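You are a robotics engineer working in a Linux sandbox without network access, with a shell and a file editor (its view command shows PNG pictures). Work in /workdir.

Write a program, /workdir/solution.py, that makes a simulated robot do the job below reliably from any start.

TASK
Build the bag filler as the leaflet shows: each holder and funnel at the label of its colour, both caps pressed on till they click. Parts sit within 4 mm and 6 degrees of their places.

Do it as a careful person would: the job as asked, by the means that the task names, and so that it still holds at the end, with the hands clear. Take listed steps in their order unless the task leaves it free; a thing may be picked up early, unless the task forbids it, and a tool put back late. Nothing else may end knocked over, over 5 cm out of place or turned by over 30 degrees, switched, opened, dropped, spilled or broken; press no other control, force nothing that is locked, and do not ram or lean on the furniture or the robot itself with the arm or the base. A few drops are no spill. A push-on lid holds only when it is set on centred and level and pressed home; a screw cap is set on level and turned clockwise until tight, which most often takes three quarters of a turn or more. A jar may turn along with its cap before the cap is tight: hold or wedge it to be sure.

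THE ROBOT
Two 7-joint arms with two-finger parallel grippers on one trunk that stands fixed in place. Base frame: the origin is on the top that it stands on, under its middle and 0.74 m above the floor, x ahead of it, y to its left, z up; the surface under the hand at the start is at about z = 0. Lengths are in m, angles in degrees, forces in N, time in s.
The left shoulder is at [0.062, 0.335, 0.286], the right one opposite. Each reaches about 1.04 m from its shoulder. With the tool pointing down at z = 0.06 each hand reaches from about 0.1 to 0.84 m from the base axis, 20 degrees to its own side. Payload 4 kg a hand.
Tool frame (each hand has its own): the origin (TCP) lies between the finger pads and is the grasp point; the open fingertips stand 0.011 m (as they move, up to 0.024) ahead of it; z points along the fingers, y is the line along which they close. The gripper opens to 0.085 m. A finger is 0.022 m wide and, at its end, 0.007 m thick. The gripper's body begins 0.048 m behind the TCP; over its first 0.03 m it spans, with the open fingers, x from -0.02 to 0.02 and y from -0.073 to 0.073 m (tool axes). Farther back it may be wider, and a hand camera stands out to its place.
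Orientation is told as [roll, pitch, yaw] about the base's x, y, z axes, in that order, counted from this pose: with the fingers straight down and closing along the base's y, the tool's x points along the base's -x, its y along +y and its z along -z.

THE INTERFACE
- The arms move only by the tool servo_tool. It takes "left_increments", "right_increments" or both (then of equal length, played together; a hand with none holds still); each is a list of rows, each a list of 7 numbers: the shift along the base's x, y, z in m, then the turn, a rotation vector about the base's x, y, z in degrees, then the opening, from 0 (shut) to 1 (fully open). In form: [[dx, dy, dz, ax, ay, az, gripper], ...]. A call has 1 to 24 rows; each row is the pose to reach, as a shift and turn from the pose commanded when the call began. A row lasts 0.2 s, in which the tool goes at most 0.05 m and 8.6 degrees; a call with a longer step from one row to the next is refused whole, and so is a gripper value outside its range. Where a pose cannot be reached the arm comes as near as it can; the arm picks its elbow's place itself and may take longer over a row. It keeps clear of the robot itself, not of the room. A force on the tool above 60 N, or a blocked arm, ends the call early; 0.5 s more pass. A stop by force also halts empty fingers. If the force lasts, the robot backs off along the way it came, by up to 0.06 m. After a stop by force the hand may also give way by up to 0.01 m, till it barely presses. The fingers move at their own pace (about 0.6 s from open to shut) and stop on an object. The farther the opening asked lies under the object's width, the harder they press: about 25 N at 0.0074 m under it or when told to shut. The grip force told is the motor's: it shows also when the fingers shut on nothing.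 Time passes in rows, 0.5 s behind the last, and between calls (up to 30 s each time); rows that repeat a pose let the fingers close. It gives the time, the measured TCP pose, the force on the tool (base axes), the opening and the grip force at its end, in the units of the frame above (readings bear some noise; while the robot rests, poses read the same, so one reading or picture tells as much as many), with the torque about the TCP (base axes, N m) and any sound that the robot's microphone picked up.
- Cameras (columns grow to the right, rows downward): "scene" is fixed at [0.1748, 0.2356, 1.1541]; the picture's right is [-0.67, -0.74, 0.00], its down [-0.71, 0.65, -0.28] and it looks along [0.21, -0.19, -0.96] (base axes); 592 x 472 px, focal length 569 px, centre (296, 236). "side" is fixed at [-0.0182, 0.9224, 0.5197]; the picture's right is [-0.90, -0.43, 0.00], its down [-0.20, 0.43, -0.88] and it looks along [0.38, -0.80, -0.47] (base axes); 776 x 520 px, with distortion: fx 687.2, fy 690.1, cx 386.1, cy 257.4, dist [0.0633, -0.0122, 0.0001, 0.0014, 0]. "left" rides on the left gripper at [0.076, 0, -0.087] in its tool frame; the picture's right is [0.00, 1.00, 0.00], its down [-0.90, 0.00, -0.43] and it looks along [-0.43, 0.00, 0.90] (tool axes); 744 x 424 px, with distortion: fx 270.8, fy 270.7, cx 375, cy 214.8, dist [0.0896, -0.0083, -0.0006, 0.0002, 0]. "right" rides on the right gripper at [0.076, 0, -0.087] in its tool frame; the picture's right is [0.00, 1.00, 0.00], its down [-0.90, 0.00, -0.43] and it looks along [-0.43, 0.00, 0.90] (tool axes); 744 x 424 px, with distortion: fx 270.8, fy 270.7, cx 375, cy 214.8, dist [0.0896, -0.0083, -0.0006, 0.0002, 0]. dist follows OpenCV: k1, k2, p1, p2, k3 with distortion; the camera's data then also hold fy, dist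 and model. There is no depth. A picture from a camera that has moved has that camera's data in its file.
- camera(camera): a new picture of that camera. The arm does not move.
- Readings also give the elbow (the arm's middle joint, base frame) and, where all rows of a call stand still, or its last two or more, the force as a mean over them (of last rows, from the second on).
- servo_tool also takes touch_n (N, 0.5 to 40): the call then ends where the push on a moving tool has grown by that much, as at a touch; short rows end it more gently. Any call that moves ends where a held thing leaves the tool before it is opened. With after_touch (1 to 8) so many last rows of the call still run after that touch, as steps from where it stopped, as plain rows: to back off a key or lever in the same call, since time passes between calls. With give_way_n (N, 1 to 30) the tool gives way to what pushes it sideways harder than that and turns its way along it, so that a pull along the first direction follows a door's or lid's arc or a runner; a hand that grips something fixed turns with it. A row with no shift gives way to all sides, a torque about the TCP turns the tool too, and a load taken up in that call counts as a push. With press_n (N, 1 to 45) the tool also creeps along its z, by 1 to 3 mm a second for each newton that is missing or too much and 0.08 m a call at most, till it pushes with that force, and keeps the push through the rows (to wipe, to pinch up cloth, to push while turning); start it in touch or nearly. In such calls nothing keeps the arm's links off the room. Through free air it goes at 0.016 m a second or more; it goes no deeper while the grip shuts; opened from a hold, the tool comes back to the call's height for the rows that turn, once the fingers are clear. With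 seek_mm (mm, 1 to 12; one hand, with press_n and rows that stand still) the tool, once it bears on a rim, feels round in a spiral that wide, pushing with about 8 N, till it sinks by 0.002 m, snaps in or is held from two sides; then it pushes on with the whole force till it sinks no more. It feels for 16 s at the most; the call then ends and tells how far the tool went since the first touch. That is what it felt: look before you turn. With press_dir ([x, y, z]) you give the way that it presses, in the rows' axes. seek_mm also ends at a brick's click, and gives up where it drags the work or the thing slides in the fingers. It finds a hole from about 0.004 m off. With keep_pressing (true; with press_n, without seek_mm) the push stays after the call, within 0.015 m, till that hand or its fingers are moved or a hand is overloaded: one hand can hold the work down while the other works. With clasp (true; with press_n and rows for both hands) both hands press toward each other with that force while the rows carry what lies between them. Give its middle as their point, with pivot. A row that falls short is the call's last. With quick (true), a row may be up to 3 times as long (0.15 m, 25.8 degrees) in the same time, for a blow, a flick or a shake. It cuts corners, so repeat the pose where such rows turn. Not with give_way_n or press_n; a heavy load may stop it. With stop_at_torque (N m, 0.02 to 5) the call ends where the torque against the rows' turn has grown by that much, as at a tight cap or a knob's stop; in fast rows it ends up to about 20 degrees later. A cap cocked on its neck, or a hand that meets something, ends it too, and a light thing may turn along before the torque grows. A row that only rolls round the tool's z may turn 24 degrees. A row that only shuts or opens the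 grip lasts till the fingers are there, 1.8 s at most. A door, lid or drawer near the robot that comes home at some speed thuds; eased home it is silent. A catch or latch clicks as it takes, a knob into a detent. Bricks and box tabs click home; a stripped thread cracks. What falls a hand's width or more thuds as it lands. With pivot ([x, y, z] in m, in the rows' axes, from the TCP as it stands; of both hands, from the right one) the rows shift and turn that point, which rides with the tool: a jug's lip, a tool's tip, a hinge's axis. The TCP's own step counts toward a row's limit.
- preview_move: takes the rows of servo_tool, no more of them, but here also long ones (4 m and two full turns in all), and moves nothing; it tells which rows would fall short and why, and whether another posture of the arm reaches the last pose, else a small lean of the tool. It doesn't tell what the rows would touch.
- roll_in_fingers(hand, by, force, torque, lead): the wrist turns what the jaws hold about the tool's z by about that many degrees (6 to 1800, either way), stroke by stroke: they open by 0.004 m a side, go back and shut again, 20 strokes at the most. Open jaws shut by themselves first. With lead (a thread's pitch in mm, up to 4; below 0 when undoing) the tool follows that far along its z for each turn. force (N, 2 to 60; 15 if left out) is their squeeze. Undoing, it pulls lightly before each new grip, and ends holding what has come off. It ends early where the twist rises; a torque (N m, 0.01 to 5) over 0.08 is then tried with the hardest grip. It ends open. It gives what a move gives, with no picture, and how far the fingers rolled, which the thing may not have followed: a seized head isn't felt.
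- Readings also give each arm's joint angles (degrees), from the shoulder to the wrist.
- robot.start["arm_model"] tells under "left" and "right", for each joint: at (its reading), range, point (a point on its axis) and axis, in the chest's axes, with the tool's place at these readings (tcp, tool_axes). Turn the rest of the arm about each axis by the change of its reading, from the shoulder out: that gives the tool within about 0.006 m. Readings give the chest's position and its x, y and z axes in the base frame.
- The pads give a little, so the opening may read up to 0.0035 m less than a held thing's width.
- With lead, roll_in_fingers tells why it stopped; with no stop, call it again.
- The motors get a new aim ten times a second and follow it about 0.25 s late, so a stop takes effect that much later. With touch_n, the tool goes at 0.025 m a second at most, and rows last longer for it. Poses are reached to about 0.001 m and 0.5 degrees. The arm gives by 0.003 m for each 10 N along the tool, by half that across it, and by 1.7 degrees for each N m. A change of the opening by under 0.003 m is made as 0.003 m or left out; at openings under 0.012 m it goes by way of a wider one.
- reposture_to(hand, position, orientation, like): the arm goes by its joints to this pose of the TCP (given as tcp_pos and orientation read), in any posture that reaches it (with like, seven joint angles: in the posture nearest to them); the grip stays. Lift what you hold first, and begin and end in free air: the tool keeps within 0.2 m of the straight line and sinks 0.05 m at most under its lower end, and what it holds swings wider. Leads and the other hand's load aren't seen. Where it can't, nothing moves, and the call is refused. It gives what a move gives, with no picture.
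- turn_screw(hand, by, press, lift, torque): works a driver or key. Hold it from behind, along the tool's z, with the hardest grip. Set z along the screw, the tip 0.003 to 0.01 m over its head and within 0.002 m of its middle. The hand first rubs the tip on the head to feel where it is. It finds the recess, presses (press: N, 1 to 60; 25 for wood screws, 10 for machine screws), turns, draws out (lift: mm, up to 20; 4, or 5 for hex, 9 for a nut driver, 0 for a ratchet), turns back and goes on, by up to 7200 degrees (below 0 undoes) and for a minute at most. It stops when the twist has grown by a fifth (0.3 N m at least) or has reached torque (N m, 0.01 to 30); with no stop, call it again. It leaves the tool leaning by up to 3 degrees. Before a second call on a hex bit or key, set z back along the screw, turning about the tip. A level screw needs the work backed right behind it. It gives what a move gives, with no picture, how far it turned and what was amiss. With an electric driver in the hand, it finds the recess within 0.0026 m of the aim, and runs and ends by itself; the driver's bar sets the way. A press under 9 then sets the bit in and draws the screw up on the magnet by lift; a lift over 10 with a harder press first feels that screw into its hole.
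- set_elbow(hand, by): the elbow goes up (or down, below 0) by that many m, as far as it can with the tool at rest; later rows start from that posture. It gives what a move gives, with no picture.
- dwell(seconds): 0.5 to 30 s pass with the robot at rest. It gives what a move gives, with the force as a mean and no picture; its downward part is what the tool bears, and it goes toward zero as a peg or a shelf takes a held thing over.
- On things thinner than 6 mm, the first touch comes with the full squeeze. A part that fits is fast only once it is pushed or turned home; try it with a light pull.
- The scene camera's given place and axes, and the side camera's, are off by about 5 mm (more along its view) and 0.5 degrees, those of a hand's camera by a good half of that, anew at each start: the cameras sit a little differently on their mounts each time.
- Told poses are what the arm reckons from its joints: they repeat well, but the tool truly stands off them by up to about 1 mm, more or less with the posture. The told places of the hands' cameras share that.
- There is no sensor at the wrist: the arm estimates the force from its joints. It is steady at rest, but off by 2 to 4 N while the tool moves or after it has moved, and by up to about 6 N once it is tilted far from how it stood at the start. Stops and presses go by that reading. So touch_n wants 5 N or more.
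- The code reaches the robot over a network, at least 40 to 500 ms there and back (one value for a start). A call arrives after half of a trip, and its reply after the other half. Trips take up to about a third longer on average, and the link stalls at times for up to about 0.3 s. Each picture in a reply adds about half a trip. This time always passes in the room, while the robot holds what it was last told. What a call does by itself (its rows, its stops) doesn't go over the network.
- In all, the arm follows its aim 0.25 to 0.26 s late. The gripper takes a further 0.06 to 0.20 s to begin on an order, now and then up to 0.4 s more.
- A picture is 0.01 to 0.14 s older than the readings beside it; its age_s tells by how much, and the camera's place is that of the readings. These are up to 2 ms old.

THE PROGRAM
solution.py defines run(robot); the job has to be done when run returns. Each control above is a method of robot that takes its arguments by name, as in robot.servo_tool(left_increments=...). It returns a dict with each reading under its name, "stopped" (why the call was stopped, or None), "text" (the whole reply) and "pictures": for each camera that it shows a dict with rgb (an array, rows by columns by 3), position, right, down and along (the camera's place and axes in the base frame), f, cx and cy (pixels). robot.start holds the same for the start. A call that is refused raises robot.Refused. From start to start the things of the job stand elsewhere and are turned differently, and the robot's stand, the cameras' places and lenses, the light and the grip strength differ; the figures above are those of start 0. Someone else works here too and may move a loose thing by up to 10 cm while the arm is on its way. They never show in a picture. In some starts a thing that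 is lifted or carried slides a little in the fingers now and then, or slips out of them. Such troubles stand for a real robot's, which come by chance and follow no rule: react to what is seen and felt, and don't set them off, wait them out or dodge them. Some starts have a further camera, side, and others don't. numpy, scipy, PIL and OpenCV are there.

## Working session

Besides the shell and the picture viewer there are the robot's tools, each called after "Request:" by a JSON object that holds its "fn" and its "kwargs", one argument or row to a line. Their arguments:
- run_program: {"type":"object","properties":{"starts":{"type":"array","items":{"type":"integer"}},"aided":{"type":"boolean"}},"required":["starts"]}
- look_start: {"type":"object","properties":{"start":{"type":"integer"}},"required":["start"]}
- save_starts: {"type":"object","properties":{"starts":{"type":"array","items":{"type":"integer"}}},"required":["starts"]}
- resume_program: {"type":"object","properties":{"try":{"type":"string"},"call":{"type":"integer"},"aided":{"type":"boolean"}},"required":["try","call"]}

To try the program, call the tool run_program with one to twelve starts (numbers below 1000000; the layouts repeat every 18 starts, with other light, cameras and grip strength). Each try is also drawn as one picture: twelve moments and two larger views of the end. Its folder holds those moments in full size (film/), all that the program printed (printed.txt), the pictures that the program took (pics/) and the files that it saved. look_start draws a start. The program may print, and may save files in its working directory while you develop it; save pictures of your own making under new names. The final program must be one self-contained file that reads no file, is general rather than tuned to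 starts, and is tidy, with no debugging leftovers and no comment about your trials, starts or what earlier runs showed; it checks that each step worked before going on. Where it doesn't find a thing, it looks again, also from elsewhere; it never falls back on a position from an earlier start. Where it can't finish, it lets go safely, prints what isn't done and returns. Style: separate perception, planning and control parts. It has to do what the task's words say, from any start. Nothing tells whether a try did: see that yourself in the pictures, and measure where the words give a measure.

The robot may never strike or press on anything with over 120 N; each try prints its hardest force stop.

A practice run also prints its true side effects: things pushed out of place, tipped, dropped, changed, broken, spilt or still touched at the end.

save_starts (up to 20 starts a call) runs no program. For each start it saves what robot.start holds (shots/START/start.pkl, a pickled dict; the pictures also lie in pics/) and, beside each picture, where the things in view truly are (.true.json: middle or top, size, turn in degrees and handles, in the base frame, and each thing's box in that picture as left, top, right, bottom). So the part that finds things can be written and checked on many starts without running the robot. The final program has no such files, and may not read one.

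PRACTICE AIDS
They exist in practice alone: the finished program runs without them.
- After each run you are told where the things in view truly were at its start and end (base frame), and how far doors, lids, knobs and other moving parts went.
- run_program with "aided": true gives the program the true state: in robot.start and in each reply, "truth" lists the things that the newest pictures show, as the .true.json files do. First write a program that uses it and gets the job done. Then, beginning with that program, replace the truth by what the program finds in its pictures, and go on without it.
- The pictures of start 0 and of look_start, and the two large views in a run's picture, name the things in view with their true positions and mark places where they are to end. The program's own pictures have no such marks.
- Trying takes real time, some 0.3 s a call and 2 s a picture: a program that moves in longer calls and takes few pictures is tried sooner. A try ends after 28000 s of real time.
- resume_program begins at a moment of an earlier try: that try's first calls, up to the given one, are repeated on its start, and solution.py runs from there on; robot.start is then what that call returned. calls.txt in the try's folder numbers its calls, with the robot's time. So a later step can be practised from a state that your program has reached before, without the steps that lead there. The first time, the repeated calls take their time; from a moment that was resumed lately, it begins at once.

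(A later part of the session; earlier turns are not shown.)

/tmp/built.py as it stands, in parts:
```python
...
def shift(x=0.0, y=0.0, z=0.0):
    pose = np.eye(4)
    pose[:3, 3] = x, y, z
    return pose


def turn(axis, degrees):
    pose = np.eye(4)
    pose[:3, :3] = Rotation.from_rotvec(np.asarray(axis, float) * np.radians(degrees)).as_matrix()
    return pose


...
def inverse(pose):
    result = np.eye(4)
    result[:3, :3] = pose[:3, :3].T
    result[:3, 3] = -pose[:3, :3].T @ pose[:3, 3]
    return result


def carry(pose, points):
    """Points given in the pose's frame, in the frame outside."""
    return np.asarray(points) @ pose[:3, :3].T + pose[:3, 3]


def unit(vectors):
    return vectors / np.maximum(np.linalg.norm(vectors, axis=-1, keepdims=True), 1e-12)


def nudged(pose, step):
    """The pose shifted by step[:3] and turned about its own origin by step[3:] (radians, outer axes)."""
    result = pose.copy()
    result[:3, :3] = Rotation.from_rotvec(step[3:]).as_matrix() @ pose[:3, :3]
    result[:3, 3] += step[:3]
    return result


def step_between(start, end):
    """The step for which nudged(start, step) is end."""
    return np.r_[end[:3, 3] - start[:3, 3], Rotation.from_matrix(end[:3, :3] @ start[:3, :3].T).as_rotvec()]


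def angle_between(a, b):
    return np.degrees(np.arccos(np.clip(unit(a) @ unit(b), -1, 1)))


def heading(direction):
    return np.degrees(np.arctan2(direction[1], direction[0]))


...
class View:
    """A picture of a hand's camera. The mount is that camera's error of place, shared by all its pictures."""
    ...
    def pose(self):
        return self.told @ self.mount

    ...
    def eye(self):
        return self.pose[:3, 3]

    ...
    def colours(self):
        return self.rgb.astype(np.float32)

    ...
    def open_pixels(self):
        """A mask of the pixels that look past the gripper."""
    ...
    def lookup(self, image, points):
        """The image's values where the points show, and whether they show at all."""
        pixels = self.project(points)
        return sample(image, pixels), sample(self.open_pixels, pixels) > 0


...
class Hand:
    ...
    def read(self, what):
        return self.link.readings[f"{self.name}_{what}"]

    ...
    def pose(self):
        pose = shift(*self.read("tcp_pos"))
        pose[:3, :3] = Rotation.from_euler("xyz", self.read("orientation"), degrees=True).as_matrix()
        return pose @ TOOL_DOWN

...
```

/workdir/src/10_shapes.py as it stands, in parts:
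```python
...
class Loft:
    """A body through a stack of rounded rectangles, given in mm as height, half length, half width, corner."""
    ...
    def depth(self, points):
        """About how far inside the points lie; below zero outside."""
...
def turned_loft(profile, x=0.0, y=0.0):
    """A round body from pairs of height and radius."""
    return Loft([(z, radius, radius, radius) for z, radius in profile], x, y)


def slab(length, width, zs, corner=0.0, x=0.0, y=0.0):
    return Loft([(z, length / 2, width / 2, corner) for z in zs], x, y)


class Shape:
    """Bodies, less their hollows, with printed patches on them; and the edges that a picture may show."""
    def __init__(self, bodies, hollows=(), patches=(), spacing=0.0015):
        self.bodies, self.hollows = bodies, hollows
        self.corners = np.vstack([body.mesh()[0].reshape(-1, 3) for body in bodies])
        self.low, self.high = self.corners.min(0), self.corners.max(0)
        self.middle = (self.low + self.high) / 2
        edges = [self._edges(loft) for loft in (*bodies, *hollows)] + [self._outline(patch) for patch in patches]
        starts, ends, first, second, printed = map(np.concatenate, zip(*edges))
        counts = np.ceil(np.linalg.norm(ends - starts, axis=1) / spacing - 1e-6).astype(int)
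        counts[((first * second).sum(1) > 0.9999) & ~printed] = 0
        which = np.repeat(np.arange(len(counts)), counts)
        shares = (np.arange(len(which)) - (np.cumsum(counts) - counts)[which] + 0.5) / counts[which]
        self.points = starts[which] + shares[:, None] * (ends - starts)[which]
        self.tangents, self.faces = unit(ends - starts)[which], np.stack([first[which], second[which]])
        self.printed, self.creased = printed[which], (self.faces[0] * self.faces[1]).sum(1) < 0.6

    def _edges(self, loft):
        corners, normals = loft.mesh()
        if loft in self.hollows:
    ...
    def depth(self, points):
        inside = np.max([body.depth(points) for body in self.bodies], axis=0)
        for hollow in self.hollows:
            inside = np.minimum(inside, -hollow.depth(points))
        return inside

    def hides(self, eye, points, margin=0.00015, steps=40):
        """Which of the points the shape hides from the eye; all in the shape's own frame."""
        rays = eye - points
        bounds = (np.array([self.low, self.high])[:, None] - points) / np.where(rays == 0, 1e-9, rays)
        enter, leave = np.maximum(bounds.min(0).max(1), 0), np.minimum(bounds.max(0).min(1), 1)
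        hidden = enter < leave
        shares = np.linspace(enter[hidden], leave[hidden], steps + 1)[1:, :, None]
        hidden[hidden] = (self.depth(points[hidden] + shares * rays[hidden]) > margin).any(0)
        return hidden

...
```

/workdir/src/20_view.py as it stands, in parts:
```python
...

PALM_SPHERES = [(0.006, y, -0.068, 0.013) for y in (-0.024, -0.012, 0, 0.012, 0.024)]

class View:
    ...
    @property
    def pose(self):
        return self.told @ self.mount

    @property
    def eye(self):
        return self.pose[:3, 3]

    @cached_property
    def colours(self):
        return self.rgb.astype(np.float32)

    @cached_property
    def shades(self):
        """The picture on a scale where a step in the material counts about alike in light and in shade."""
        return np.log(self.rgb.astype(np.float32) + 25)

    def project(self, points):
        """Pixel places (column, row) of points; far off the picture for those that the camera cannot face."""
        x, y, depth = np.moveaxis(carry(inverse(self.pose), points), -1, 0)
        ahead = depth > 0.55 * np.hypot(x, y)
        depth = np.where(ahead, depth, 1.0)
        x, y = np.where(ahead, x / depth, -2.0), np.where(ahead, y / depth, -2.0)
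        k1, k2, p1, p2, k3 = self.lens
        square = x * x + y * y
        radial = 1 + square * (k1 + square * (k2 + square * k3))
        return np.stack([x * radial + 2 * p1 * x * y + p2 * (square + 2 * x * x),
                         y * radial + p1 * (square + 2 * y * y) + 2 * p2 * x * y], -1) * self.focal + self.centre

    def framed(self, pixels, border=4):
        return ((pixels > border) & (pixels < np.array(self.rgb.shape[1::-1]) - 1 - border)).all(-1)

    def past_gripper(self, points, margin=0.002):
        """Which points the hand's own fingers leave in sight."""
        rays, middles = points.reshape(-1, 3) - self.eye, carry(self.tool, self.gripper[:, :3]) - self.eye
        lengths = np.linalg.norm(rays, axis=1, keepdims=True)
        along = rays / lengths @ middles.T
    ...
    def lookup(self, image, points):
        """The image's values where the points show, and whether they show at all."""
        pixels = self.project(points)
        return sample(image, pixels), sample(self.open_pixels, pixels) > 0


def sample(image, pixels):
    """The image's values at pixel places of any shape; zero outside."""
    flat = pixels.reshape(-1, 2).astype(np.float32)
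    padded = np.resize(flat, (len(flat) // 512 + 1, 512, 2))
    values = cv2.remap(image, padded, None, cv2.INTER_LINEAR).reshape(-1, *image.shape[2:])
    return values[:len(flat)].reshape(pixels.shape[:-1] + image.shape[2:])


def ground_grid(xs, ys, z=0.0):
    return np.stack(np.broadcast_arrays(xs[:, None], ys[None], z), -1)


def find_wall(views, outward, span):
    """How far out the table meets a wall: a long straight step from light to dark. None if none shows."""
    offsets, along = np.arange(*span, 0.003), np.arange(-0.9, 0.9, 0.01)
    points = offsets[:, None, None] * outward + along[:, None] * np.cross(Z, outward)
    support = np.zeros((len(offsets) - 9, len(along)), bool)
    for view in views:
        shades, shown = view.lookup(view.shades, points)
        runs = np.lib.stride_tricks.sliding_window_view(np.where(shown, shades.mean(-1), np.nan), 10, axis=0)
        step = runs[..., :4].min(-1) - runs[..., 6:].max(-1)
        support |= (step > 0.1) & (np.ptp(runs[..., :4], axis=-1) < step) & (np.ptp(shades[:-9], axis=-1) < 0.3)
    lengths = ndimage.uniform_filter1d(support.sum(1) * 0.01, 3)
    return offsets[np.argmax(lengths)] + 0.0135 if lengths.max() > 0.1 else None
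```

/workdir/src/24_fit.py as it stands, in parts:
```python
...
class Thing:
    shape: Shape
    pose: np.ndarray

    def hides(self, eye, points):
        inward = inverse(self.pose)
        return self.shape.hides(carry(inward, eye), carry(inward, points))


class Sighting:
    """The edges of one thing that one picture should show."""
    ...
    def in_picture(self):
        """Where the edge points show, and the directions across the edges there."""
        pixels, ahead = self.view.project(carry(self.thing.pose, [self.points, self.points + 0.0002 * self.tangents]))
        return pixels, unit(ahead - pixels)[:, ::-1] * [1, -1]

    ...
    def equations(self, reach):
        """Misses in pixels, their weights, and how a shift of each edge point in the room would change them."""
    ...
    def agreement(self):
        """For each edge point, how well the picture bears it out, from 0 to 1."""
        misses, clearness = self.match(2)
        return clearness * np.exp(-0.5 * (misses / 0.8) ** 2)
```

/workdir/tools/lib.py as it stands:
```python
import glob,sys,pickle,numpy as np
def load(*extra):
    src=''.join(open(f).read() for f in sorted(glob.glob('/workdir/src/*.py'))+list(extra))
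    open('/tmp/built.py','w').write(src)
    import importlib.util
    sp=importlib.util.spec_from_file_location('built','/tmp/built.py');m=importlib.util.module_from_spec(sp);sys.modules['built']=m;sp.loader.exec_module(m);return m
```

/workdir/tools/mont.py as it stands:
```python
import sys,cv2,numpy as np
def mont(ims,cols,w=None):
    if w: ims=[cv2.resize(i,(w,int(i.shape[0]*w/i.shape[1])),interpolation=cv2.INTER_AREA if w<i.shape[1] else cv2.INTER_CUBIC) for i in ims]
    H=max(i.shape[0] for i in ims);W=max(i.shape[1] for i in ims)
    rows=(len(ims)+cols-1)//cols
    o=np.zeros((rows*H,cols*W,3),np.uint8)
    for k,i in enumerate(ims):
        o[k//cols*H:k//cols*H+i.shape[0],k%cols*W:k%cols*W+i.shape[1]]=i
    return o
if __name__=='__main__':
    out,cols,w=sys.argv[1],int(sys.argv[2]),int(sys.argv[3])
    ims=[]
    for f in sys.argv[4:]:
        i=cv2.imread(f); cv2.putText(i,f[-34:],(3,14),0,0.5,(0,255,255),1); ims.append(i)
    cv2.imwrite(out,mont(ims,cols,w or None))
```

View /workdir/view/a.png

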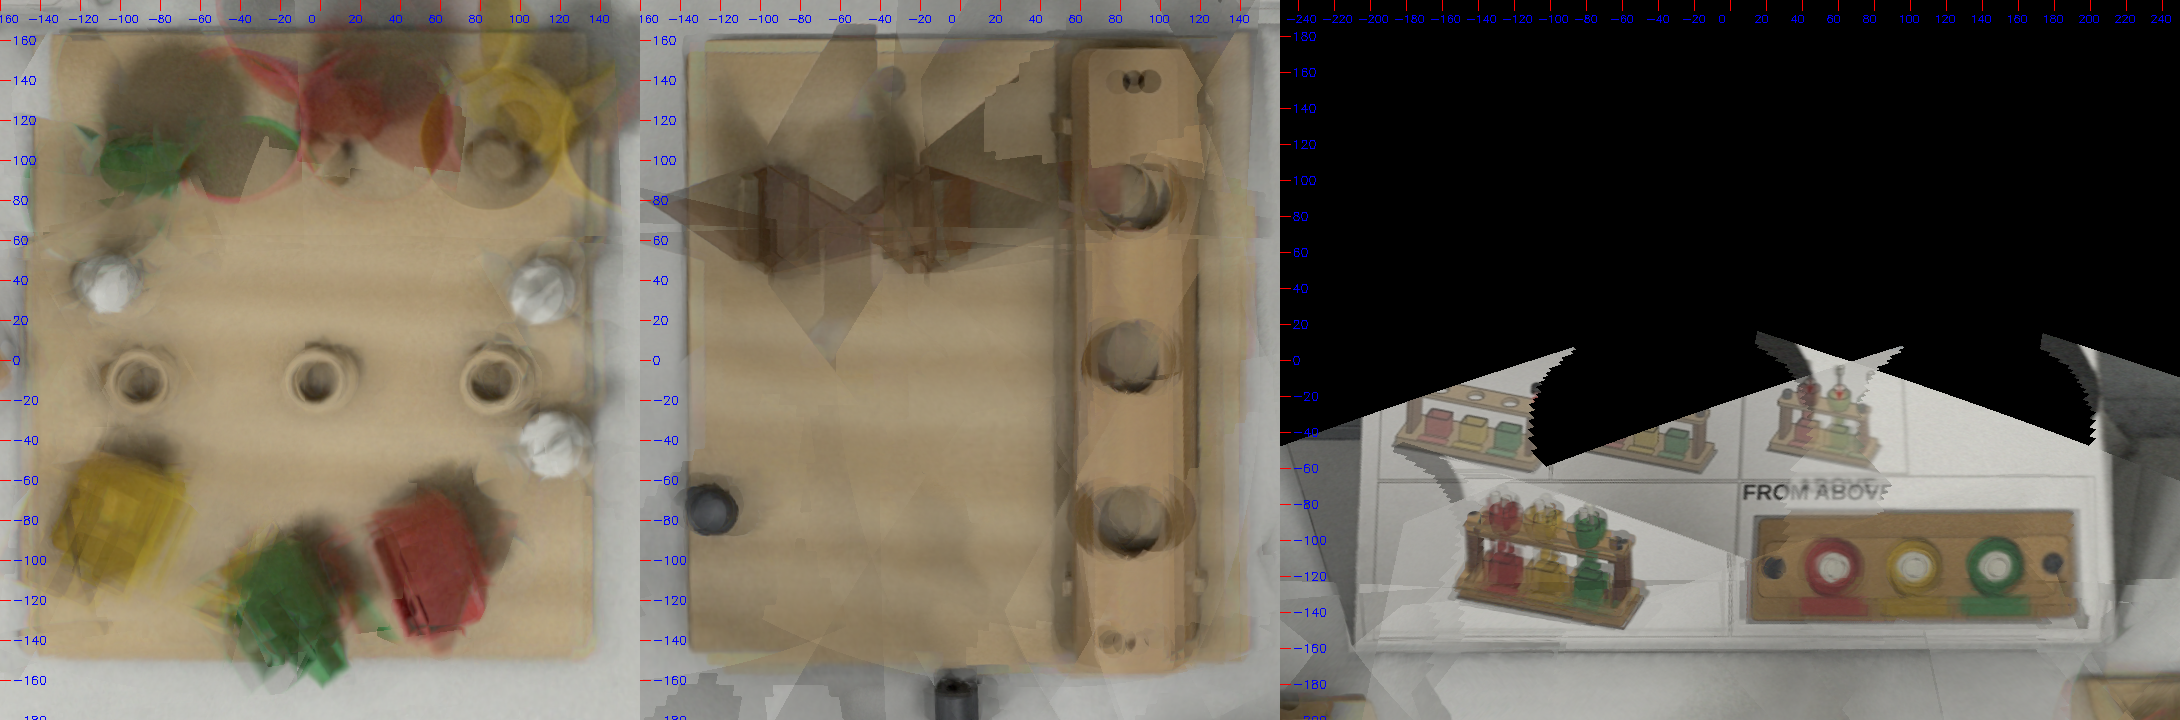

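```bash
cd /workdir; python3 - <<'EOF'
s=open('src/10_shapes.py').read()
s=s.replace('''        self.printed, self.creased = printed[which], (self.faces[0] * self.faces[1]).sum(1) < 0.6
''','''        self.printed, self.creased = printed[which], (self.faces[0] * self.faces[1]).sum(1) < 0.6
        scattered = np.random.default_rng(0).uniform(self.low, self.high, (2000, 3))
        self.core = scattered[self.depth(scattered) > 0.001][:40]
''')
s=s.replace('''    def hides(self, eye''','''    def resting(self, tipped):
        """The pose in which the shape, turned so, lies on the plane z = 0 with its middle over the origin."""
        x, y, _ = carry(tipped, self.middle)
        return shift(-x, -y, -carry(tipped, self.corners)[:, 2].min()) @ tipped

    def hides(self, eye''')
open('src/10_shapes.py','w').write(s)
EOF
cat > src/12_things.py <<'EOF'


# ======================================================================================================
# Models: the things of the job (sizes in mm, each about the middle of its underside)
# ======================================================================================================

COLOURS = ("red", "yellow", "green")
STATIONS, ENDS = (-80, 0, 80), (-138, 138)
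BOARD_TOP = 0.008


@dataclass(eq=False)
class Kind:
    """A kind of thing. Tips are the ways it can rest, upright first; it looks the same again after
    period degrees about its own axis, where 0 means round."""
    name: str
    shape: Shape
    period: int
    tips: tuple = (np.eye(4),)


LABELS = [slab(66, 22, (26, 26), x=x, y=-36) for x in STATIONS]
BASE = Kind("base", Shape(
    [slab(320, 104, (2, 26), 5)],
    [slab(53.5, 37.5, (18, 26), x=x) for x in STATIONS] + [slab(12.7, 40.8, (2, 26), x=x) for x in ENDS],
    LABELS, spacing=0.002), 360)
HOLDER = Kind("holder", Shape(
    [Loft([(0, 24.7, 16.7, 2), (1.3, 25.85, 17.85, 3), (52, 25.85, 17.85, 3)])], [slab(46.6, 30.8, (3, 52), 1)]),
    180, (np.eye(4), turn(X, 90), turn(Y, 90), turn(X, 180)))
UPRIGHT = Kind("upright", Shape(
    [Loft([(0, 4.7, 18.7, 0), (1.5, 6, 20, 0), (20, 6, 20, 0), (20, 6, 29, 0), (118, 6, 29, 0)]),
     turned_loft([(118, 5), (137.5, 5), (140, 3.4)])]),
    180, (np.eye(4), turn(Y, 90), turn(X, 90)))
DECK = Kind("deck", Shape(
    [slab(308, 58, (0, 10), 6)],
    [turned_loft([(0, 18.7), (10, 18.7)], x) for x in STATIONS] + [turned_loft([(0, 5.6), (10, 5.6)], x) for x in ENDS],
    spacing=0.002), 180)
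CAP = Kind("cap", Shape(
    [turned_loft([(0, 11.1), (15.8, 11.1), (17.6, 9.3), (19, 3.5)])], [turned_loft([(0, 5.5), (13, 5.5)])],
    spacing=0.001), 0, (np.eye(4), turn(Y, 88), turn(Y, 180)))
FUNNEL = Kind("funnel", Shape(
    [turned_loft([(0, 14), (30.5, 14), (36.5, 18), (44, 18), (44, 23), (66, 29), (84, 29)])],
    [turned_loft([(0, 11), (44, 11), (47, 11.7), (47, 19.6), (66, 26.4), (84, 26.4)])]),
    0, (np.eye(4), turn(Y, 77), turn(Y, 180)))
STOPPER = Kind("stopper", Shape(
    [turned_loft([(0, 8), (4, 10.2), (16, 10.2), (16, 15.5), (18, 15.5), (23, 4), (58, 4), (58, 7), (60, 8.9),
                  (77, 8.9), (78, 8)])], spacing=0.001),
    0, (np.eye(4), turn(Y, 96.5), turn(Y, 180)))
FUNNEL_BOARD = Kind("funnel board", Shape(
    [slab(270, 320, (0, 8))] + [turned_loft([(8, 15), (18, 15)], x, -10) for x in (-88, 0, 88)]
    + [turned_loft([(8, 9.5), (24, 9.5)], x, 95) for x in (-88, 0, 88)],
    [turned_loft([(8, 11), (18, 11)], x, -10) for x in (-88, 0, 88)], spacing=0.003), 360)
FRAME_BOARD = Kind("frame board", Shape(
    [slab(270, 320, (0, 8))] + [slab(6, 36, (8, 22), x=x + side, y=70) for x in (-95, -20) for side in (-9.5, 9.5)]
    + [slab(72, 8, (8, 16), x=85, y=y) for y in (-115, 115)], spacing=0.003), 360)
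LEAFLET = Kind("leaflet", Shape([slab(420, 324, (0, 4))], spacing=0.004), 360, (turn(X, 54),))
EOF
python3 - <<'EOF'
s=open('/workdir/src/24_fit.py').read()
s=s.replace('''    shape: Shape
    pose: np.ndarray

''','''    kind: Kind
    pose: np.ndarray
    colour: str = ""

    @property
    def shape(self):
        return self.kind.shape

    @property
    def middle(self):
        return carry(self.pose, self.shape.middle)

''')
s+='''

def stiffness(spreads, axes=np.eye(3)):
    """How firmly a pose is believed, from its spreads along (m) and about (degrees) the axes."""
    both = np.kron(np.eye(2), axes)
    return both @ np.diag(np.r_[spreads[:3], np.radians(spreads[3:])] ** -2.0) @ both.T


LOOSE = stiffness((0.02, 0.02, 0.004, 8, 8, 20))
FLAT = stiffness((0.02, 0.02, 0.0003, 0.1, 0.1, 20))
MOUNT_BELIEF = stiffness((0.003, 0.003, 0.003, 0.35, 0.35, 0.35))


def moments(slopes, places, pivot):
    """From the effects of shifting points, the effects of shifting them all and of turning them about a pivot."""
    return np.hstack([slopes, np.cross(places - pivot, slopes)])


def fit(thing, views, belief=LOOSE, others=(), reaches=(6, 4, 3, 2, 2), expected=None):
    """Moves the thing till its edges lie on those in the views; belief ties it to the expected pose."""
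    expected = thing.pose if expected is None else expected
    for reach in reaches:
        offset = step_between(nudged(expected, np.zeros(6)), thing.pose)
        offset[:3] = thing.middle - carry(expected, thing.shape.middle)
        matrix, vector = belief.copy(), -belief @ offset
        for sighting in sightings(thing, views, others):
            misses, weights, slopes, places = sighting.equations(reach)
            rows = moments(slopes, places, thing.middle)
            weighted = rows.T * weights * min(1, 60 / len(sighting)) ** 0.5
            matrix, vector = matrix + weighted @ rows, vector + weighted @ misses
        centring = shift(*thing.shape.middle)
        thing.pose = nudged(thing.pose @ centring, np.linalg.solve(matrix, vector)) @ inverse(centring)
    return thing


def sightings(thing, views, others=()):
    others = [other for other in others if other is not thing]
    return [sighting for sighting in (Sighting(view, thing, others) for view in views) if len(sighting) >= 8]
'''
open('/workdir/src/24_fit.py','w').write(s)
EOF
cat > tools/pl.py <<'EOF'
"""perception test helpers"""
import sys;sys.path.insert(0,'/workdir/tools')
from lib import *
import cv2,time,glob
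from mont import mont
M=load()
KN={'filler base':'BASE','funnel deck':'DECK','locking cap':'CAP','upright':'UPRIGHT','stopper':'STOPPER','funnel board':'FUNNEL_BOARD','filler frame board':'FRAME_BOARD','filler leaflet':'LEAFLET'}
def kind_of(t): return getattr(M,KN.get(t['name']) or t['name'].split()[-1].upper())
def views_of(path):
    L=pickle.load(open(path,'rb'));mounts={h:np.eye(4) for h in M.HANDS};V=[]
    for e in L:
        if e['hand'] not in mounts: continue
        v=M.View(e['pic'],mounts[e['hand']],e['w'][e['hand']]);v.tag=e['tag'];v.hand=e['hand'];v.truth=e['truth'];V.append(v)
    return V,mounts
def all_truth(V):
    a={}
    for v in V:
        for t in v.truth or []: a[t['name'],tuple(t['centre'])]=t
    return list(a.values())
def tthing(t):
    k=kind_of(t);c=t['name'].split()[0]
    return M.Thing(k,M.shift(*t['centre'][:2],t['foot_top_z'][0])@M.turn(M.Z,t['yaw'])@k.shape.resting(k.tips[0]),c if c in M.COLOURS else '')
def draw(v,things,scale=4,pad=12,others=(),gamma=0.7,full=False):
    S=[M.Sighting(v,t,[o for o in list(things)+list(others) if o is not t]) for t in things];S=[s for s in S if len(s)]
    if not S and not full: return None
    if full: lo=np.zeros(2,int);hi=np.array([744,424])
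    else: px=np.vstack([s.in_picture()[0] for s in S]);lo=np.maximum(px.min(0)-pad,0).astype(int);hi=(px.max(0)+pad).astype(int)
    im=v.rgb[lo[1]:hi[1],lo[0]:hi[0],::-1]
    if scale>20: scale=min(8,scale/max(im.shape[:2]))
    im=cv2.resize(im,None,fx=scale,fy=scale,interpolation=cv2.INTER_CUBIC);im=(255*(im/255)**gamma).astype('uint8')
    for s in S:
        for p,a,r in zip(s.in_picture()[0],s.agreement(),s.rim):
            q=(p-lo+0.5)*scale-0.5;cv2.circle(im,(int(round(q[0])),int(round(q[1]))),1 if r and scale>1.5 else 0,(255,0,255) if a<0.4 else (255,255,0),-1)
    return im
EOF
cat > /tmp/t.py <<'EOF'
import sys;sys.path.insert(0,'/workdir/tools')
from pl import *
from collections import defaultdict
for s in (0,2,5,7,10,12):
    V,mounts=views_of(f'runs/009_start{s}/log.pkl');T=[tthing(t) for t in all_truth(V) if t['tilt']<2 and 'leaf' not in t['name']]
    D=defaultdict(list);W=[]
    for v in V[:18]:
        px=v.colours[::4,::4][v.open_pixels[::4,::4]>0];l=np.log(px+5);sat=np.ptp(l,axis=1);g=px[sat<np.quantile(sat,0.5)+0.03];g=g[g.sum(1)>np.quantile(g.sum(1),0.5)];w=np.median(g,0);W.append(w)
        for t in T:
            P=M.carry(t.pose,t.shape.core);c,ok=v.lookup(v.colours,P);ok&=np.linalg.norm(P-v.eye,axis=1)<0.42
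            for o in T:
                if o is not t and ok.any(): ok[ok]=~o.hides(v.eye,P[ok])
            D[t.colour or t.kind.name].append(np.log(c[ok]/w+0.04))
    print('start',s,'white',np.round(np.quantile(W,[0,0.5,1],axis=0)).astype(int).tolist())
    for k,d in sorted(D.items()):
        d=np.vstack(d);a=d[:,0]-d[:,1];b=d[:,1]-d[:,2];f=lambda x:' '.join('%5.2f'%q for q in np.quantile(x,[0.1,0.5,0.9]))
        if 'frame' not in k: print('  %-13s r-g %s | g-b %s | max %s'%(k,f(a),f(b),f(d.max(1))))
EOF
python3 /tmp/t.py
```

```text
start 0 white [[132, 124, 110], [167, 158, 142], [198, 190, 171]]
  base          r-g  0.19  0.23  0.28 | g-b  0.25  0.35  0.46 | max -0.69 -0.15 -0.02
  cap           r-g -0.02 -0.01  0.13 | g-b -0.05 -0.02  0.23 | max -1.69 -1.20 -0.65
  deck          r-g  0.20  0.23  0.26 | g-b  0.29  0.36  0.42 | max -0.46 -0.13 -0.02
  funnel board  r-g  0.14  0.17  0.20 | g-b  0.25  0.30  0.37 | max -0.72 -0.08  0.05
  green         r-g -1.04 -0.46 -0.19 | g-b  0.29  0.61  0.90 | max -1.83 -0.91 -0.66
  red           r-g  0.38  0.94  1.59 | g-b -0.05  0.19  0.43 | max -1.71 -0.64 -0.18
  stopper       r-g -0.00  0.01  0.09 | g-b -0.00  0.03  0.14 | max -0.47 -0.01  0.23
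  upright       r-g  0.21  0.33  0.45 | g-b  0.11  0.37  0.56 | max -1.15 -0.94 -0.52
  yellow        r-g  0.19  0.29  0.44 | g-b  0.51  1.17  1.73 | max -1.17 -0.53 -0.12
start 2 white [[123, 130, 121], [152, 155, 148], [166, 177, 174]]
  base          r-g  0.17  0.22  0.27 | g-b  0.22  0.34  0.41 | max -0.78 -0.15  0.01
  cap           r-g -0.05 -0.01  0.10 | g-b -0.09 -0.05  0.19 | max -1.60 -1.13 -0.62
  deck          r-g  0.19  0.22  0.26 | g-b  0.25  0.33  0.40 | max -0.22 -0.07  0.03
  funnel board  r-g  0.14  0.16  0.20 | g-b  0.25  0.29  0.38 | max -0.98 -0.12  0.05
  green         r-g -1.03 -0.44 -0.13 | g-b  0.34  0.64  0.92 | max -1.73 -0.98 -0.47
  red           r-g  0.52  0.91  1.55 | g-b  0.02  0.20  0.41 | max -1.53 -0.71 -0.26
  stopper       r-g -0.00  0.01  0.07 | g-b  0.00  0.03  0.15 | max -0.55 -0.09  0.24
  upright       r-g  0.20  0.29  0.44 | g-b  0.13  0.34  0.55 | max -1.34 -1.08 -0.62
  yellow        r-g  0.19  0.28  0.39 | g-b  0.49  1.16  1.79 | max -0.99 -0.44 -0.00
start 5 white [[129, 132, 126], [149, 154, 150], [160, 163, 161]]
  base          r-g  0.18  0.23  0.27 | g-b  0.22  0.34  0.43 | max -0.65 -0.19 -0.01
  cap           r-g -0.04 -0.01  0.14 | g-b -0.08 -0.04  0.25 | max -1.74 -1.18 -0.80
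  deck          r-g  0.21  0.23  0.27 | g-b  0.29  0.35  0.44 | max -0.62 -0.20 -0.03
  funnel board  r-g  0.14  0.16  0.20 | g-b  0.23  0.29  0.36 | max -0.84 -0.14  0.01
  green         r-g -1.04 -0.50 -0.12 | g-b  0.31  0.65  0.88 | max -1.93 -0.97 -0.51
  red           r-g  0.33  0.91  1.46 | g-b -0.06  0.16  0.37 | max -1.83 -0.70 -0.18
  stopper       r-g -0.00  0.02  0.08 | g-b  0.00  0.03  0.13 | max -0.48 -0.07  0.21
  upright       r-g  0.22  0.33  0.46 | g-b  0.11  0.33  0.53 | max -1.22 -0.95 -0.75
  yellow        r-g  0.15  0.26  0.39 | g-b  0.36  1.18  1.74 | max -1.17 -0.42 -0.01
start 7 white [[115, 114, 109], [150, 151, 146], [177, 181, 176]]
  base          r-g  0.18  0.22  0.27 | g-b  0.24  0.33  0.41 | max -0.74 -0.13  0.02
  cap           r-g -0.04 -0.00  0.16 | g-b -0.07 -0.02  0.29 | max -1.91 -1.48 -0.85
  deck          r-g  0.20  0.23  0.26 | g-b  0.28  0.34  0.40 | max -0.31 -0.08  0.03
  funnel board  r-g  0.13  0.16  0.19 | g-b  0.24  0.29  0.35 | max -0.70 -0.26  0.05
  green         r-g -0.88 -0.48 -0.09 | g-b  0.27  0.60  0.87 | max -2.20 -1.03 -0.50
  red           r-g  0.51  0.94  1.48 | g-b  0.00  0.15  0.39 | max -1.56 -0.75 -0.25
  stopper       r-g -0.00  0.01  0.07 | g-b  0.01  0.04  0.14 | max -0.52 -0.17  0.23
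  upright       r-g  0.24  0.33  0.45 | g-b  0.17  0.36  0.53 | max -1.13 -0.94 -0.57
  yellow        r-g  0.20  0.29  0.39 | g-b  0.59  1.19  1.68 | max -1.21 -0.58 -0.18
start 10 white [[140, 137, 135], [166, 164, 161], [180, 177, 174]]
  base          r-g  0.18  0.22  0.27 | g-b  0.21  0.30  0.39 | max -0.80 -0.08  0.04
  cap           r-g -0.03 -0.00  0.15 | g-b -0.07 -0.03  0.24 | max -1.61 -1.11 -0.62
  deck          r-g  0.20  0.23  0.26 | g-b  0.28  0.34  0.41 | max -0.60 -0.19 -0.04
  funnel board  r-g  0.14  0.16  0.18 | g-b  0.23  0.28  0.32 | max -0.75 -0.07  0.08
  green         r-g -0.99 -0.42 -0.06 | g-b  0.35  0.64  0.85 | max -1.97 -1.00 -0.54
  red           r-g  0.44  0.87  1.55 | g-b -0.00  0.16  0.34 | max -1.57 -0.67 -0.17
  stopper       r-g -0.00  0.01  0.08 | g-b  0.01  0.04  0.16 | max -0.50 -0.13  0.24
  upright       r-g  0.14  0.34  0.46 | g-b  0.07  0.32  0.53 | max -1.11 -0.94 -0.51
  yellow        r-g  0.18  0.28  0.40 | g-b  0.51  1.14  1.56 | max -1.05 -0.50 -0.13
start 12 white [[129, 130, 126], [156, 158, 152], [186, 187, 181]]
  base          r-g  0.16  0.22  0.27 | g-b  0.22  0.32  0.44 | max -0.55 -0.14 -0.02
  cap           r-g -0.04 -0.01  0.10 | g-b -0.08 -0.05  0.15 | max -1.52 -1.16 -0.85
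  deck          r-g  0.19  0.23  0.28 | g-b  0.24  0.36  0.44 | max -0.70 -0.14 -0.01
  funnel board  r-g  0.13  0.16  0.18 | g-b  0.22  0.28  0.35 | max -0.90 -0.22 -0.01
  green         r-g -0.97 -0.41 -0.02 | g-b  0.22  0.62  0.88 | max -1.92 -1.04 -0.41
  red           r-g  0.49  0.90  1.43 | g-b  0.00  0.15  0.34 | max -1.44 -0.63 -0.26
  stopper       r-g -0.01  0.01  0.07 | g-b  0.00  0.03  0.12 | max -0.46 -0.01  0.20
  upright       r-g  0.24  0.32  0.46 | g-b  0.20  0.41  0.59 | max -1.36 -0.96 -0.73
  yellow        r-g  0.17  0.26  0.41 | g-b  0.31  1.08  1.65 | max -1.19 -0.44 -0.01
```

```bash
cd /workdir; python3 - <<'EOF'
s=open('src/20_view.py').read()
a=s.index("    @cached_property\n    def colours");b=s.index("    def project")
s=s[:a]+'''    @cached_property
    def colours(self):
        return self.rgb.astype(np.float32)

    def shades(self):
        """Logarithms of the colours over the colour of the table, so that light and cast count little."""
        pixels = self.colours[::4, ::4][self.open_pixels[::4, ::4] > 0] + 5
        tints = np.ptp(np.log(pixels), axis=1)
        pixels = pixels[(tints < np.quantile(tints, 0.3) + 0.05)]
        white = np.median(pixels[pixels.sum(1) >= np.median(pixels.sum(1))], axis=0)
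        return np.log(self.colours / white + 0.04)

    @cached_property
    def layers(self):
        """Maps, from 0 to 255, of the edges in each direction and of each material."""
        shades = self.shades()
        edges = edge_maps(shades)
        maps = [*edges, *material_maps(shades, edges.max(0))]
        return (255 * np.array(maps) * self.open_pixels).astype(np.uint8)

'''+s[b:]
s=s.replace('''def sample(image, pixels):''','''def ramp(values, zero, one):
    return np.clip((values - zero) / (one - zero), 0, 1)


def material_maps(shades, edges):
    """How much each pixel looks like each of the materials."""
    red, green, blue = cv2.split(cv2.GaussianBlur(shades, (0, 0), 0.8))
    warm, sallow, light = red - green, green - blue, np.maximum(red, green)
    grey = ramp(np.hypot(warm, 0.6 * sallow), 0.15, 0.07)
    reds, yellows = ramp(warm - 0.5 * sallow, 0.25, 0.42), ramp(sallow - warm, 0.3, 0.55) * ramp(warm, 0, 0.12)
    browns = ramp(light, -0.45, -0.8) * ramp(warm, 0.18, 0.28) * (1 - reds) * (1 - yellows)
    whites = grey * ramp(light, -0.9, -0.55) * ramp(cv2.GaussianBlur(edges, (0, 0), 3), 0.03, 0.25)
    return reds, yellows, ramp(warm, -0.06, -0.2) * ramp(sallow, 0.05, 0.2), browns, grey * ramp(light, -0.6, -1), whites


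def edge_maps(shades):
    """For each direction across an edge, how clearly such an edge runs at or next to each pixel."""
    smooth = cv2.GaussianBlur(np.logaddexp(shades, np.float32(-2)), (0, 0), 0.9)
    across, down = (cv2.Sobel(smooth, -1, dx, 1 - dx, scale=1 / 8) for dx in (1, 0))
    total, even, skew = (cv2.GaussianBlur(cv2.transform(product, np.ones((1, 3))), (0, 0), 0.9) for product in (
        across ** 2 + down ** 2, across ** 2 - down ** 2, 2 * across * down))
    strength = np.sqrt(np.hypot(even, skew))
    ridge = np.maximum(strength - cv2.GaussianBlur(strength, (0, 0), 2.5), 0) ** 2
    clear = ridge / (ridge + 0.012 ** 2)
    angles = 2 * np.pi * np.arange(DIRECTIONS, dtype=np.float32) / DIRECTIONS
    aligned = [np.maximum(even * np.cos(angle) + skew * np.sin(angle), 0) / (total + 1e-9) for angle in angles]
    return np.array([cv2.GaussianBlur(cv2.dilate(clear * share ** 2, np.ones((3, 3))), (0, 0), 1) for share in aligned])


def direction_of(normals):
    """Which of the edge maps holds edges with these normals (column, row)."""
    return np.round(np.arctan2(normals[..., 1], normals[..., 0]) / np.pi * DIRECTIONS).astype(int) % DIRECTIONS


def sample(image, pixels):''')
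s=s.replace("PALM_SPHERES =",'DIRECTIONS = 8\nMATERIALS = (*COLOURS, "brown", "black", "white")\nPALM_SPHERES =')
s=s.replace("view.lookup(view.shades, points)","view.lookup(view.shades(), points)")
s=s.replace('''        return sample(image, pixels), sample(self.open_pixels, pixels) > 0
''','''        return sample(image, pixels), sample(self.open_pixels, pixels) > 0

    def material_at(self, material, points):
        values, shown = self.lookup(self.layers[DIRECTIONS + MATERIALS.index(material)], points)
        return values / 255, shown
''')
open('src/20_view.py','w').write(s)
EOF
cat > src/28_find.py <<'EOF'


# ======================================================================================================
# Perception: finding things
# ======================================================================================================

TABLE_XS, TABLE_YS = np.arange(-0.06, 0.74, 0.004), np.arange(-0.72, 0.96, 0.004)
SIGHT = 0.5


def nearest_views(views, point, count, size=0.03):
    """The views that show the place best: near ones, the newest first among equals, from differing sides."""
    probes = point + size * np.array([X, -X, Y, -Y, 0 * Z])
    rays = np.array([view.eye - point for view in views])
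    merits = np.array([view.lookup(view.open_pixels, probes)[1].mean() for view in views]) ** 2
    distances = np.linalg.norm(rays, axis=1)
    merits *= (distances < SIGHT + size) / np.maximum(distances, 0.15) ** 2 * np.linspace(0.95, 1, len(views))
    chosen = []
    while len(chosen) < count and merits.max() > 1:
        best = np.argmax(merits)
        chosen.append(views[best])
        merits *= 1 - np.exp((unit(rays) @ unit(rays[best]) - 1) / 0.03) * 0.8
        merits[best] = 0
    return chosen


def peaks(scores, spacing, least):
    """Indices of the local maxima, the highest first."""
    tops = np.argwhere((scores == ndimage.maximum_filter(scores, spacing)) & (scores > least))
    return [tuple(index) for index in tops[np.argsort(-scores[tuple(tops.T)])]]


def support(thing, views, others=()):
    """How well the views bear the thing out, from 0 to 1, by its edges and its material."""
    earned = possible = 0.0
    for sighting in sightings(thing, views, others):
        weights = np.where(sighting.rim, 1, 0.4) * min(1, 60 / len(sighting)) ** 0.5
        earned, possible = earned + weights @ sighting.agreement(), possible + weights.sum()
    score = earned / (possible + 3)
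    if thing.colour:
        core, shares = carry(thing.pose, thing.shape.core), []
        for view in views:
            values, shown = view.material_at(thing.colour, core)
            for other in others:
                shown &= other is thing or ~other.hides(view.eye, core)
            shares += list(values[shown])
        score *= ramp(np.sum(shares) / (len(shares) + 1), 0, 0.5)
    return score


def flat_guesses(kind, height, views):
    """Poses at which the outline of a flat thing's top, at that height, lies on edges; the best first."""
    ground = ground_grid(TABLE_XS, TABLE_YS, height)
    evidence, counts = np.zeros((DIRECTIONS, *ground.shape[:2]), np.float32), np.full(ground.shape[:2], 0.3, np.float32)
    for view in views:
        pixels = view.project(ground)
        shown = (sample(view.open_pixels, pixels) > 0) & (np.linalg.norm(ground - view.eye, axis=2) < SIGHT)
        along_x, along_y = (slope[shown] for slope in np.gradient(pixels, axis=(0, 1)))
        for index, angle in enumerate(np.pi * np.arange(DIRECTIONS) / DIRECTIONS):
            normals = (np.cos(angle) * along_y - np.sin(angle) * along_x)[:, ::-1] * [1, -1]
            evidence[index][shown] += layer_values(view, direction_of(normals), pixels[shown])
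        counts += shown
    border = int(np.linalg.norm(kind.shape.high[:2]) / 0.004) + 2
    evidence = np.pad((evidence / counts).astype(np.uint16), ((0, 0), (border, border), (border, border)))
    top = kind.shape.bodies[0].rings[-1, 0]
    rim = np.flatnonzero((np.abs(kind.shape.points[:, 2] - top) < 1e-4) & (kind.shape.printed | kind.shape.creased))
    rim, yaws = rim[::len(rim) // 120 + 1], np.arange(0, kind.period, 1.5)
    scores = np.zeros((len(yaws), *counts.shape), np.uint16)
    for score, yaw in zip(scores, yaws):
        cells = np.round(carry(turn(Z, yaw), kind.shape.points[rim]) / 0.004).astype(int) + border
        for (row, column, _), index in zip(cells, direction_of(carry(turn(Z, yaw + 90), kind.shape.tangents[rim]))):
            score += evidence[index, row:row + len(TABLE_XS), column:column + len(TABLE_YS)]
    best = scores.max(0)
    return [shift(TABLE_XS[row], TABLE_YS[column], height - top) @ turn(Z, yaws[scores[:, row, column].argmax()])
            for row, column in peaks(best, 9, 0.6 * best.max())[:3]]


def layer_values(view, layers, pixels):
    """For each pixel place, the value in its own layer of the view."""
    rows, columns = view.rgb.shape[:2]
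    stacked = np.stack([pixels[..., 0], np.clip(pixels[..., 1], 0, rows - 1) + layers * rows], -1)
    return sample(view.layers.reshape(-1, columns), stacked)


def material_places(material, heights, views, known):
    """Places where the views agree on the material and no known thing accounts for it; the best first."""
    found = []
    for height in heights:
        ground = ground_grid(TABLE_XS, TABLE_YS, height)
        sums, counts = np.zeros(ground.shape[:2]), np.full(ground.shape[:2], 0.5)
        for view in views:
            values, shown = view.material_at(material, ground)
            shown &= np.linalg.norm(ground - view.eye, axis=2) < SIGHT
            sums, counts = sums + values * shown, counts + shown
        scores = ndimage.gaussian_filter(ramp(sums / counts, 0.2, 1), 2.0)
        found += [(scores[index], ground[index]) for index in peaks(scores, 7, 0.08)]
    places = []
    for _, place in sorted(found, key=lambda pair: -pair[0]):
        if all(np.linalg.norm((place - other)[:2]) > 0.018 for other in places) \
                and not any(accounts_for(thing, place) for thing in known):
            places.append(place)
    return places


def accounts_for(thing, place):
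    local = carry(inverse(thing.pose), place)
    margin = [0.01, 0.01, 0.06] if thing.kind is LEAFLET else 0.004
    return thing.kind not in BOARDS and (local > thing.shape.low - margin).all() and (local < thing.shape.high + margin).all()


def scan(thing, views, shifts):
    """The best of the shifts for a thing whose turn is about right, and its score."""
    scores, weight = np.zeros(len(shifts)), 0.3
    core = carry(thing.pose, thing.shape.core[::2])
    for view in views:
        sighting = Sighting(view, thing, gap=5.0)
        if len(sighting) < 5:
            continue
        pixels, normals = sighting.in_picture()
        places, layers = carry(thing.pose, sighting.points), direction_of(normals)
        weights = np.where(sighting.rim, 1, 0.4)
        weights /= weights.sum()
        if thing.colour:
            places = np.vstack([places, core])
            layers = np.r_[layers, [DIRECTIONS + MATERIALS.index(thing.colour)] * len(core)]
            weights = np.r_[weights, [0.4 / len(core)] * len(core)]
        moved = view.project(places + 0.001 * np.vstack([np.zeros(3), np.eye(3)])[:, None]).astype(np.float32)
        pixels = moved[0] + np.tensordot(shifts.astype(np.float32) * 1000, moved[1:] - moved[0], 1)
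        scores, weight = scores + layer_values(view, layers, pixels) @ weights / 255, weight + 1
    return scores.max() / weight, shift(*shifts[scores.argmax()]) @ thing.pose


def square_of_shifts(first, second, reach, step):
    steps = np.arange(-reach, reach + step / 2, step)
    return (steps[:, None, None] * first + steps[:, None] * second).reshape(-1, 3)


def floor_heights(place, known):
    """The heights at which something near the place may stand: the table's, a board's, or either."""
    beyond = min([np.max(np.abs(carry(inverse(board.pose), place)[:2]) - board.shape.high[:2])
                  for board in known if board.kind in BOARDS], default=0.0)
    return [0.0] * (beyond > -0.02) + [BOARD_TOP] * (beyond < 0.03)


def resting_guesses(kind, place, heights):
    """The poses in which a thing of the kind may rest with its middle over the place."""
    for tip in kind.tips:
        standing = abs(tip[2, 2]) > 0.9
        for yaw in np.arange(0, kind.period or 1, 12) if standing else np.arange(0, 360, 15):
            for height in heights:
                yield shift(place[0], place[1], height) @ turn(Z, yaw) @ kind.shape.resting(tip)


def pose_near(kind, colour, place, views, known, reach=0.024):
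    """The thing of that kind that fits the views best near the place, and how well they bear it out."""
    views = nearest_views(views, place, 6)
    shifts = square_of_shifts(X, Y, reach, 0.003)
    rough = sorted((scan(Thing(kind, pose, colour), views[:4], shifts)
                    for pose in resting_guesses(kind, place, floor_heights(place, known))), key=lambda pair: -pair[0])
    things = []
    for score, pose in rough:
        if len(things) < 4 and score > max(0.75 * rough[0][0], 0.3) and all(
                angle_between(pose[:3, 2], thing.pose[:3, 2]) > 25 or len(things) < 2 for thing in things):
            things.append(Thing(kind, pose, colour))
    scores = [support(fit(thing, views, others=known), views, known) for thing in things]
    return (max(scores), things[np.argmax(scores)]) if things else (0.0, None)
EOF
sed -i 's/^LEAFLET = Kind/BOARDS = FUNNEL_BOARD, FRAME_BOARD\nLEAFLET = Kind/' src/12_things.py
cat > /tmp/t.py <<'EOF'
import sys;sys.path.insert(0,'/workdir/tools')
from pl import *
for s in map(int,sys.argv[1:]):
    V,mounts=views_of(f'runs/009_start{s}/log.pkl');TT=all_truth(V);V=[v for v in V if v.tag=='survey']
    t0=time.time();[v.layers for v in V];print('start',s,'layers',round(time.time()-t0,1))
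    for k,h in ((M.BASE,0.026),(M.DECK,0.026),(M.FUNNEL_BOARD,0.008)):
        t0=time.time();G=M.flat_guesses(k,h,V);t1=time.time()
        print(k.name,round(t1-t0,1),[(t['centre'],t['yaw']) for t in TT if kind_of(t) is k or (k is M.FUNNEL_BOARD and 'frame b' in t['name'])])
        for g in G:
            for k2,f in [(k2,f) for k2 in (M.BOARDS if k in M.BOARDS else [k]) for f in (0,180)[:k.period//180]]:
                t=M.Thing(k2,g@M.turn(M.Z,f));vs=M.nearest_views(V,t.middle,6,0.1);M.fit(t,vs,M.FLAT);print('   ',k2.name,t.middle.round(3),round(M.heading(t.pose[:3,0]),1),round(M.support(t,vs),2))
        print('  ',round(time.time()-t1,1))
EOF
python3 /tmp/t.py 5 10
```

```text
start 5 layers 2.3
base 1.3 [([0.351, 0.056, 0.013], -90.0)]
    base [0.351 0.053 0.014] -90.1 0.4
    base [0.352 0.053 0.014] 89.9 0.35
    base [ 0.352 -0.028  0.013] -90.0 0.39
    base [ 0.352 -0.028  0.014] 89.9 0.32
    base [0.352 0.132 0.014] -89.8 0.4
    base [0.352 0.132 0.014] 90.1 0.32
   3.3
deck 0.9 [([0.381, 0.341, 0.021], 2.0)]
    deck [0.379 0.339 0.022] 1.6 0.55
    deck [0.3   0.337 0.022] 1.6 0.39
    deck [0.548 0.    0.021] 89.9 0.38
   1.1
funnel board 1.4 [([0.35, -0.28, 0.012], -90.0), ([0.379, 0.426, 0.011], -88.0)]
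    funnel board [ 0.349 -0.281  0.012] -89.9 0.48
    funnel board [ 0.349 -0.281  0.012] 90.1 0.38
    frame board [ 0.349 -0.281  0.011] -89.9 0.39
    frame board [ 0.349 -0.281  0.011] 90.1 0.39
    funnel board [0.376 0.424 0.012] 91.7 0.3
    funnel board [0.376 0.424 0.012] -88.3 0.31
    frame board [0.376 0.424 0.011] 91.7 0.32
    frame board [0.376 0.424 0.011] -88.3 0.39
    funnel board [ 0.432 -0.281  0.012] 90.1 0.39
    funnel board [ 0.432 -0.281  0.012] -89.8 0.29
    frame board [ 0.432 -0.281  0.011] 90.0 0.32
    frame board [ 0.432 -0.281  0.011] -89.8 0.32
   8.0
start 10 layers 1.9
base 1.0 [([0.236, 0.051, 0.013], -85.0)]
    base [0.235 0.051 0.014] -84.2 0.55
    base [0.235 0.051 0.014] 95.8 0.44
    base [0.239 0.024 0.014] -84.0 0.35
    base [0.239 0.024 0.014] 96.1 0.3
    base [ 0.243 -0.028  0.014] -85.1 0.38
    base [ 0.243 -0.028  0.014] 94.8 0.31
   2.7
deck 0.7 [([0.294, 0.3, 0.021], -1.0)]
    deck [0.292 0.299 0.022] 178.7 0.44
    deck [0.213 0.3   0.022] 178.7 0.37
   0.8
funnel board 1.0 [([0.3, -0.28, 0.012], -90.0), ([0.295, 0.385, 0.011], -91.0)]
    funnel board [ 0.3   -0.284  0.012] -89.9 0.43
    funnel board [ 0.3   -0.284  0.012] 90.0 0.34
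    frame board [ 0.3   -0.284  0.011] -90.0 0.34
    frame board [ 0.3   -0.284  0.011] 90.0 0.32
    funnel board [0.295 0.384 0.012] -91.1 0.27
    funnel board [0.295 0.384 0.012] 88.8 0.27
    frame board [0.295 0.383 0.011] -91.2 0.32
    frame board [0.295 0.384 0.011] 88.7 0.28
    funnel board [ 0.388 -0.284  0.012] 90.1 0.33
    funnel board [ 0.388 -0.284  0.012] -89.9 0.24
    frame board [ 0.388 -0.284  0.011] 90.2 0.23
    frame board [ 0.388 -0.284  0.011] -89.9 0.25
   6.7
```

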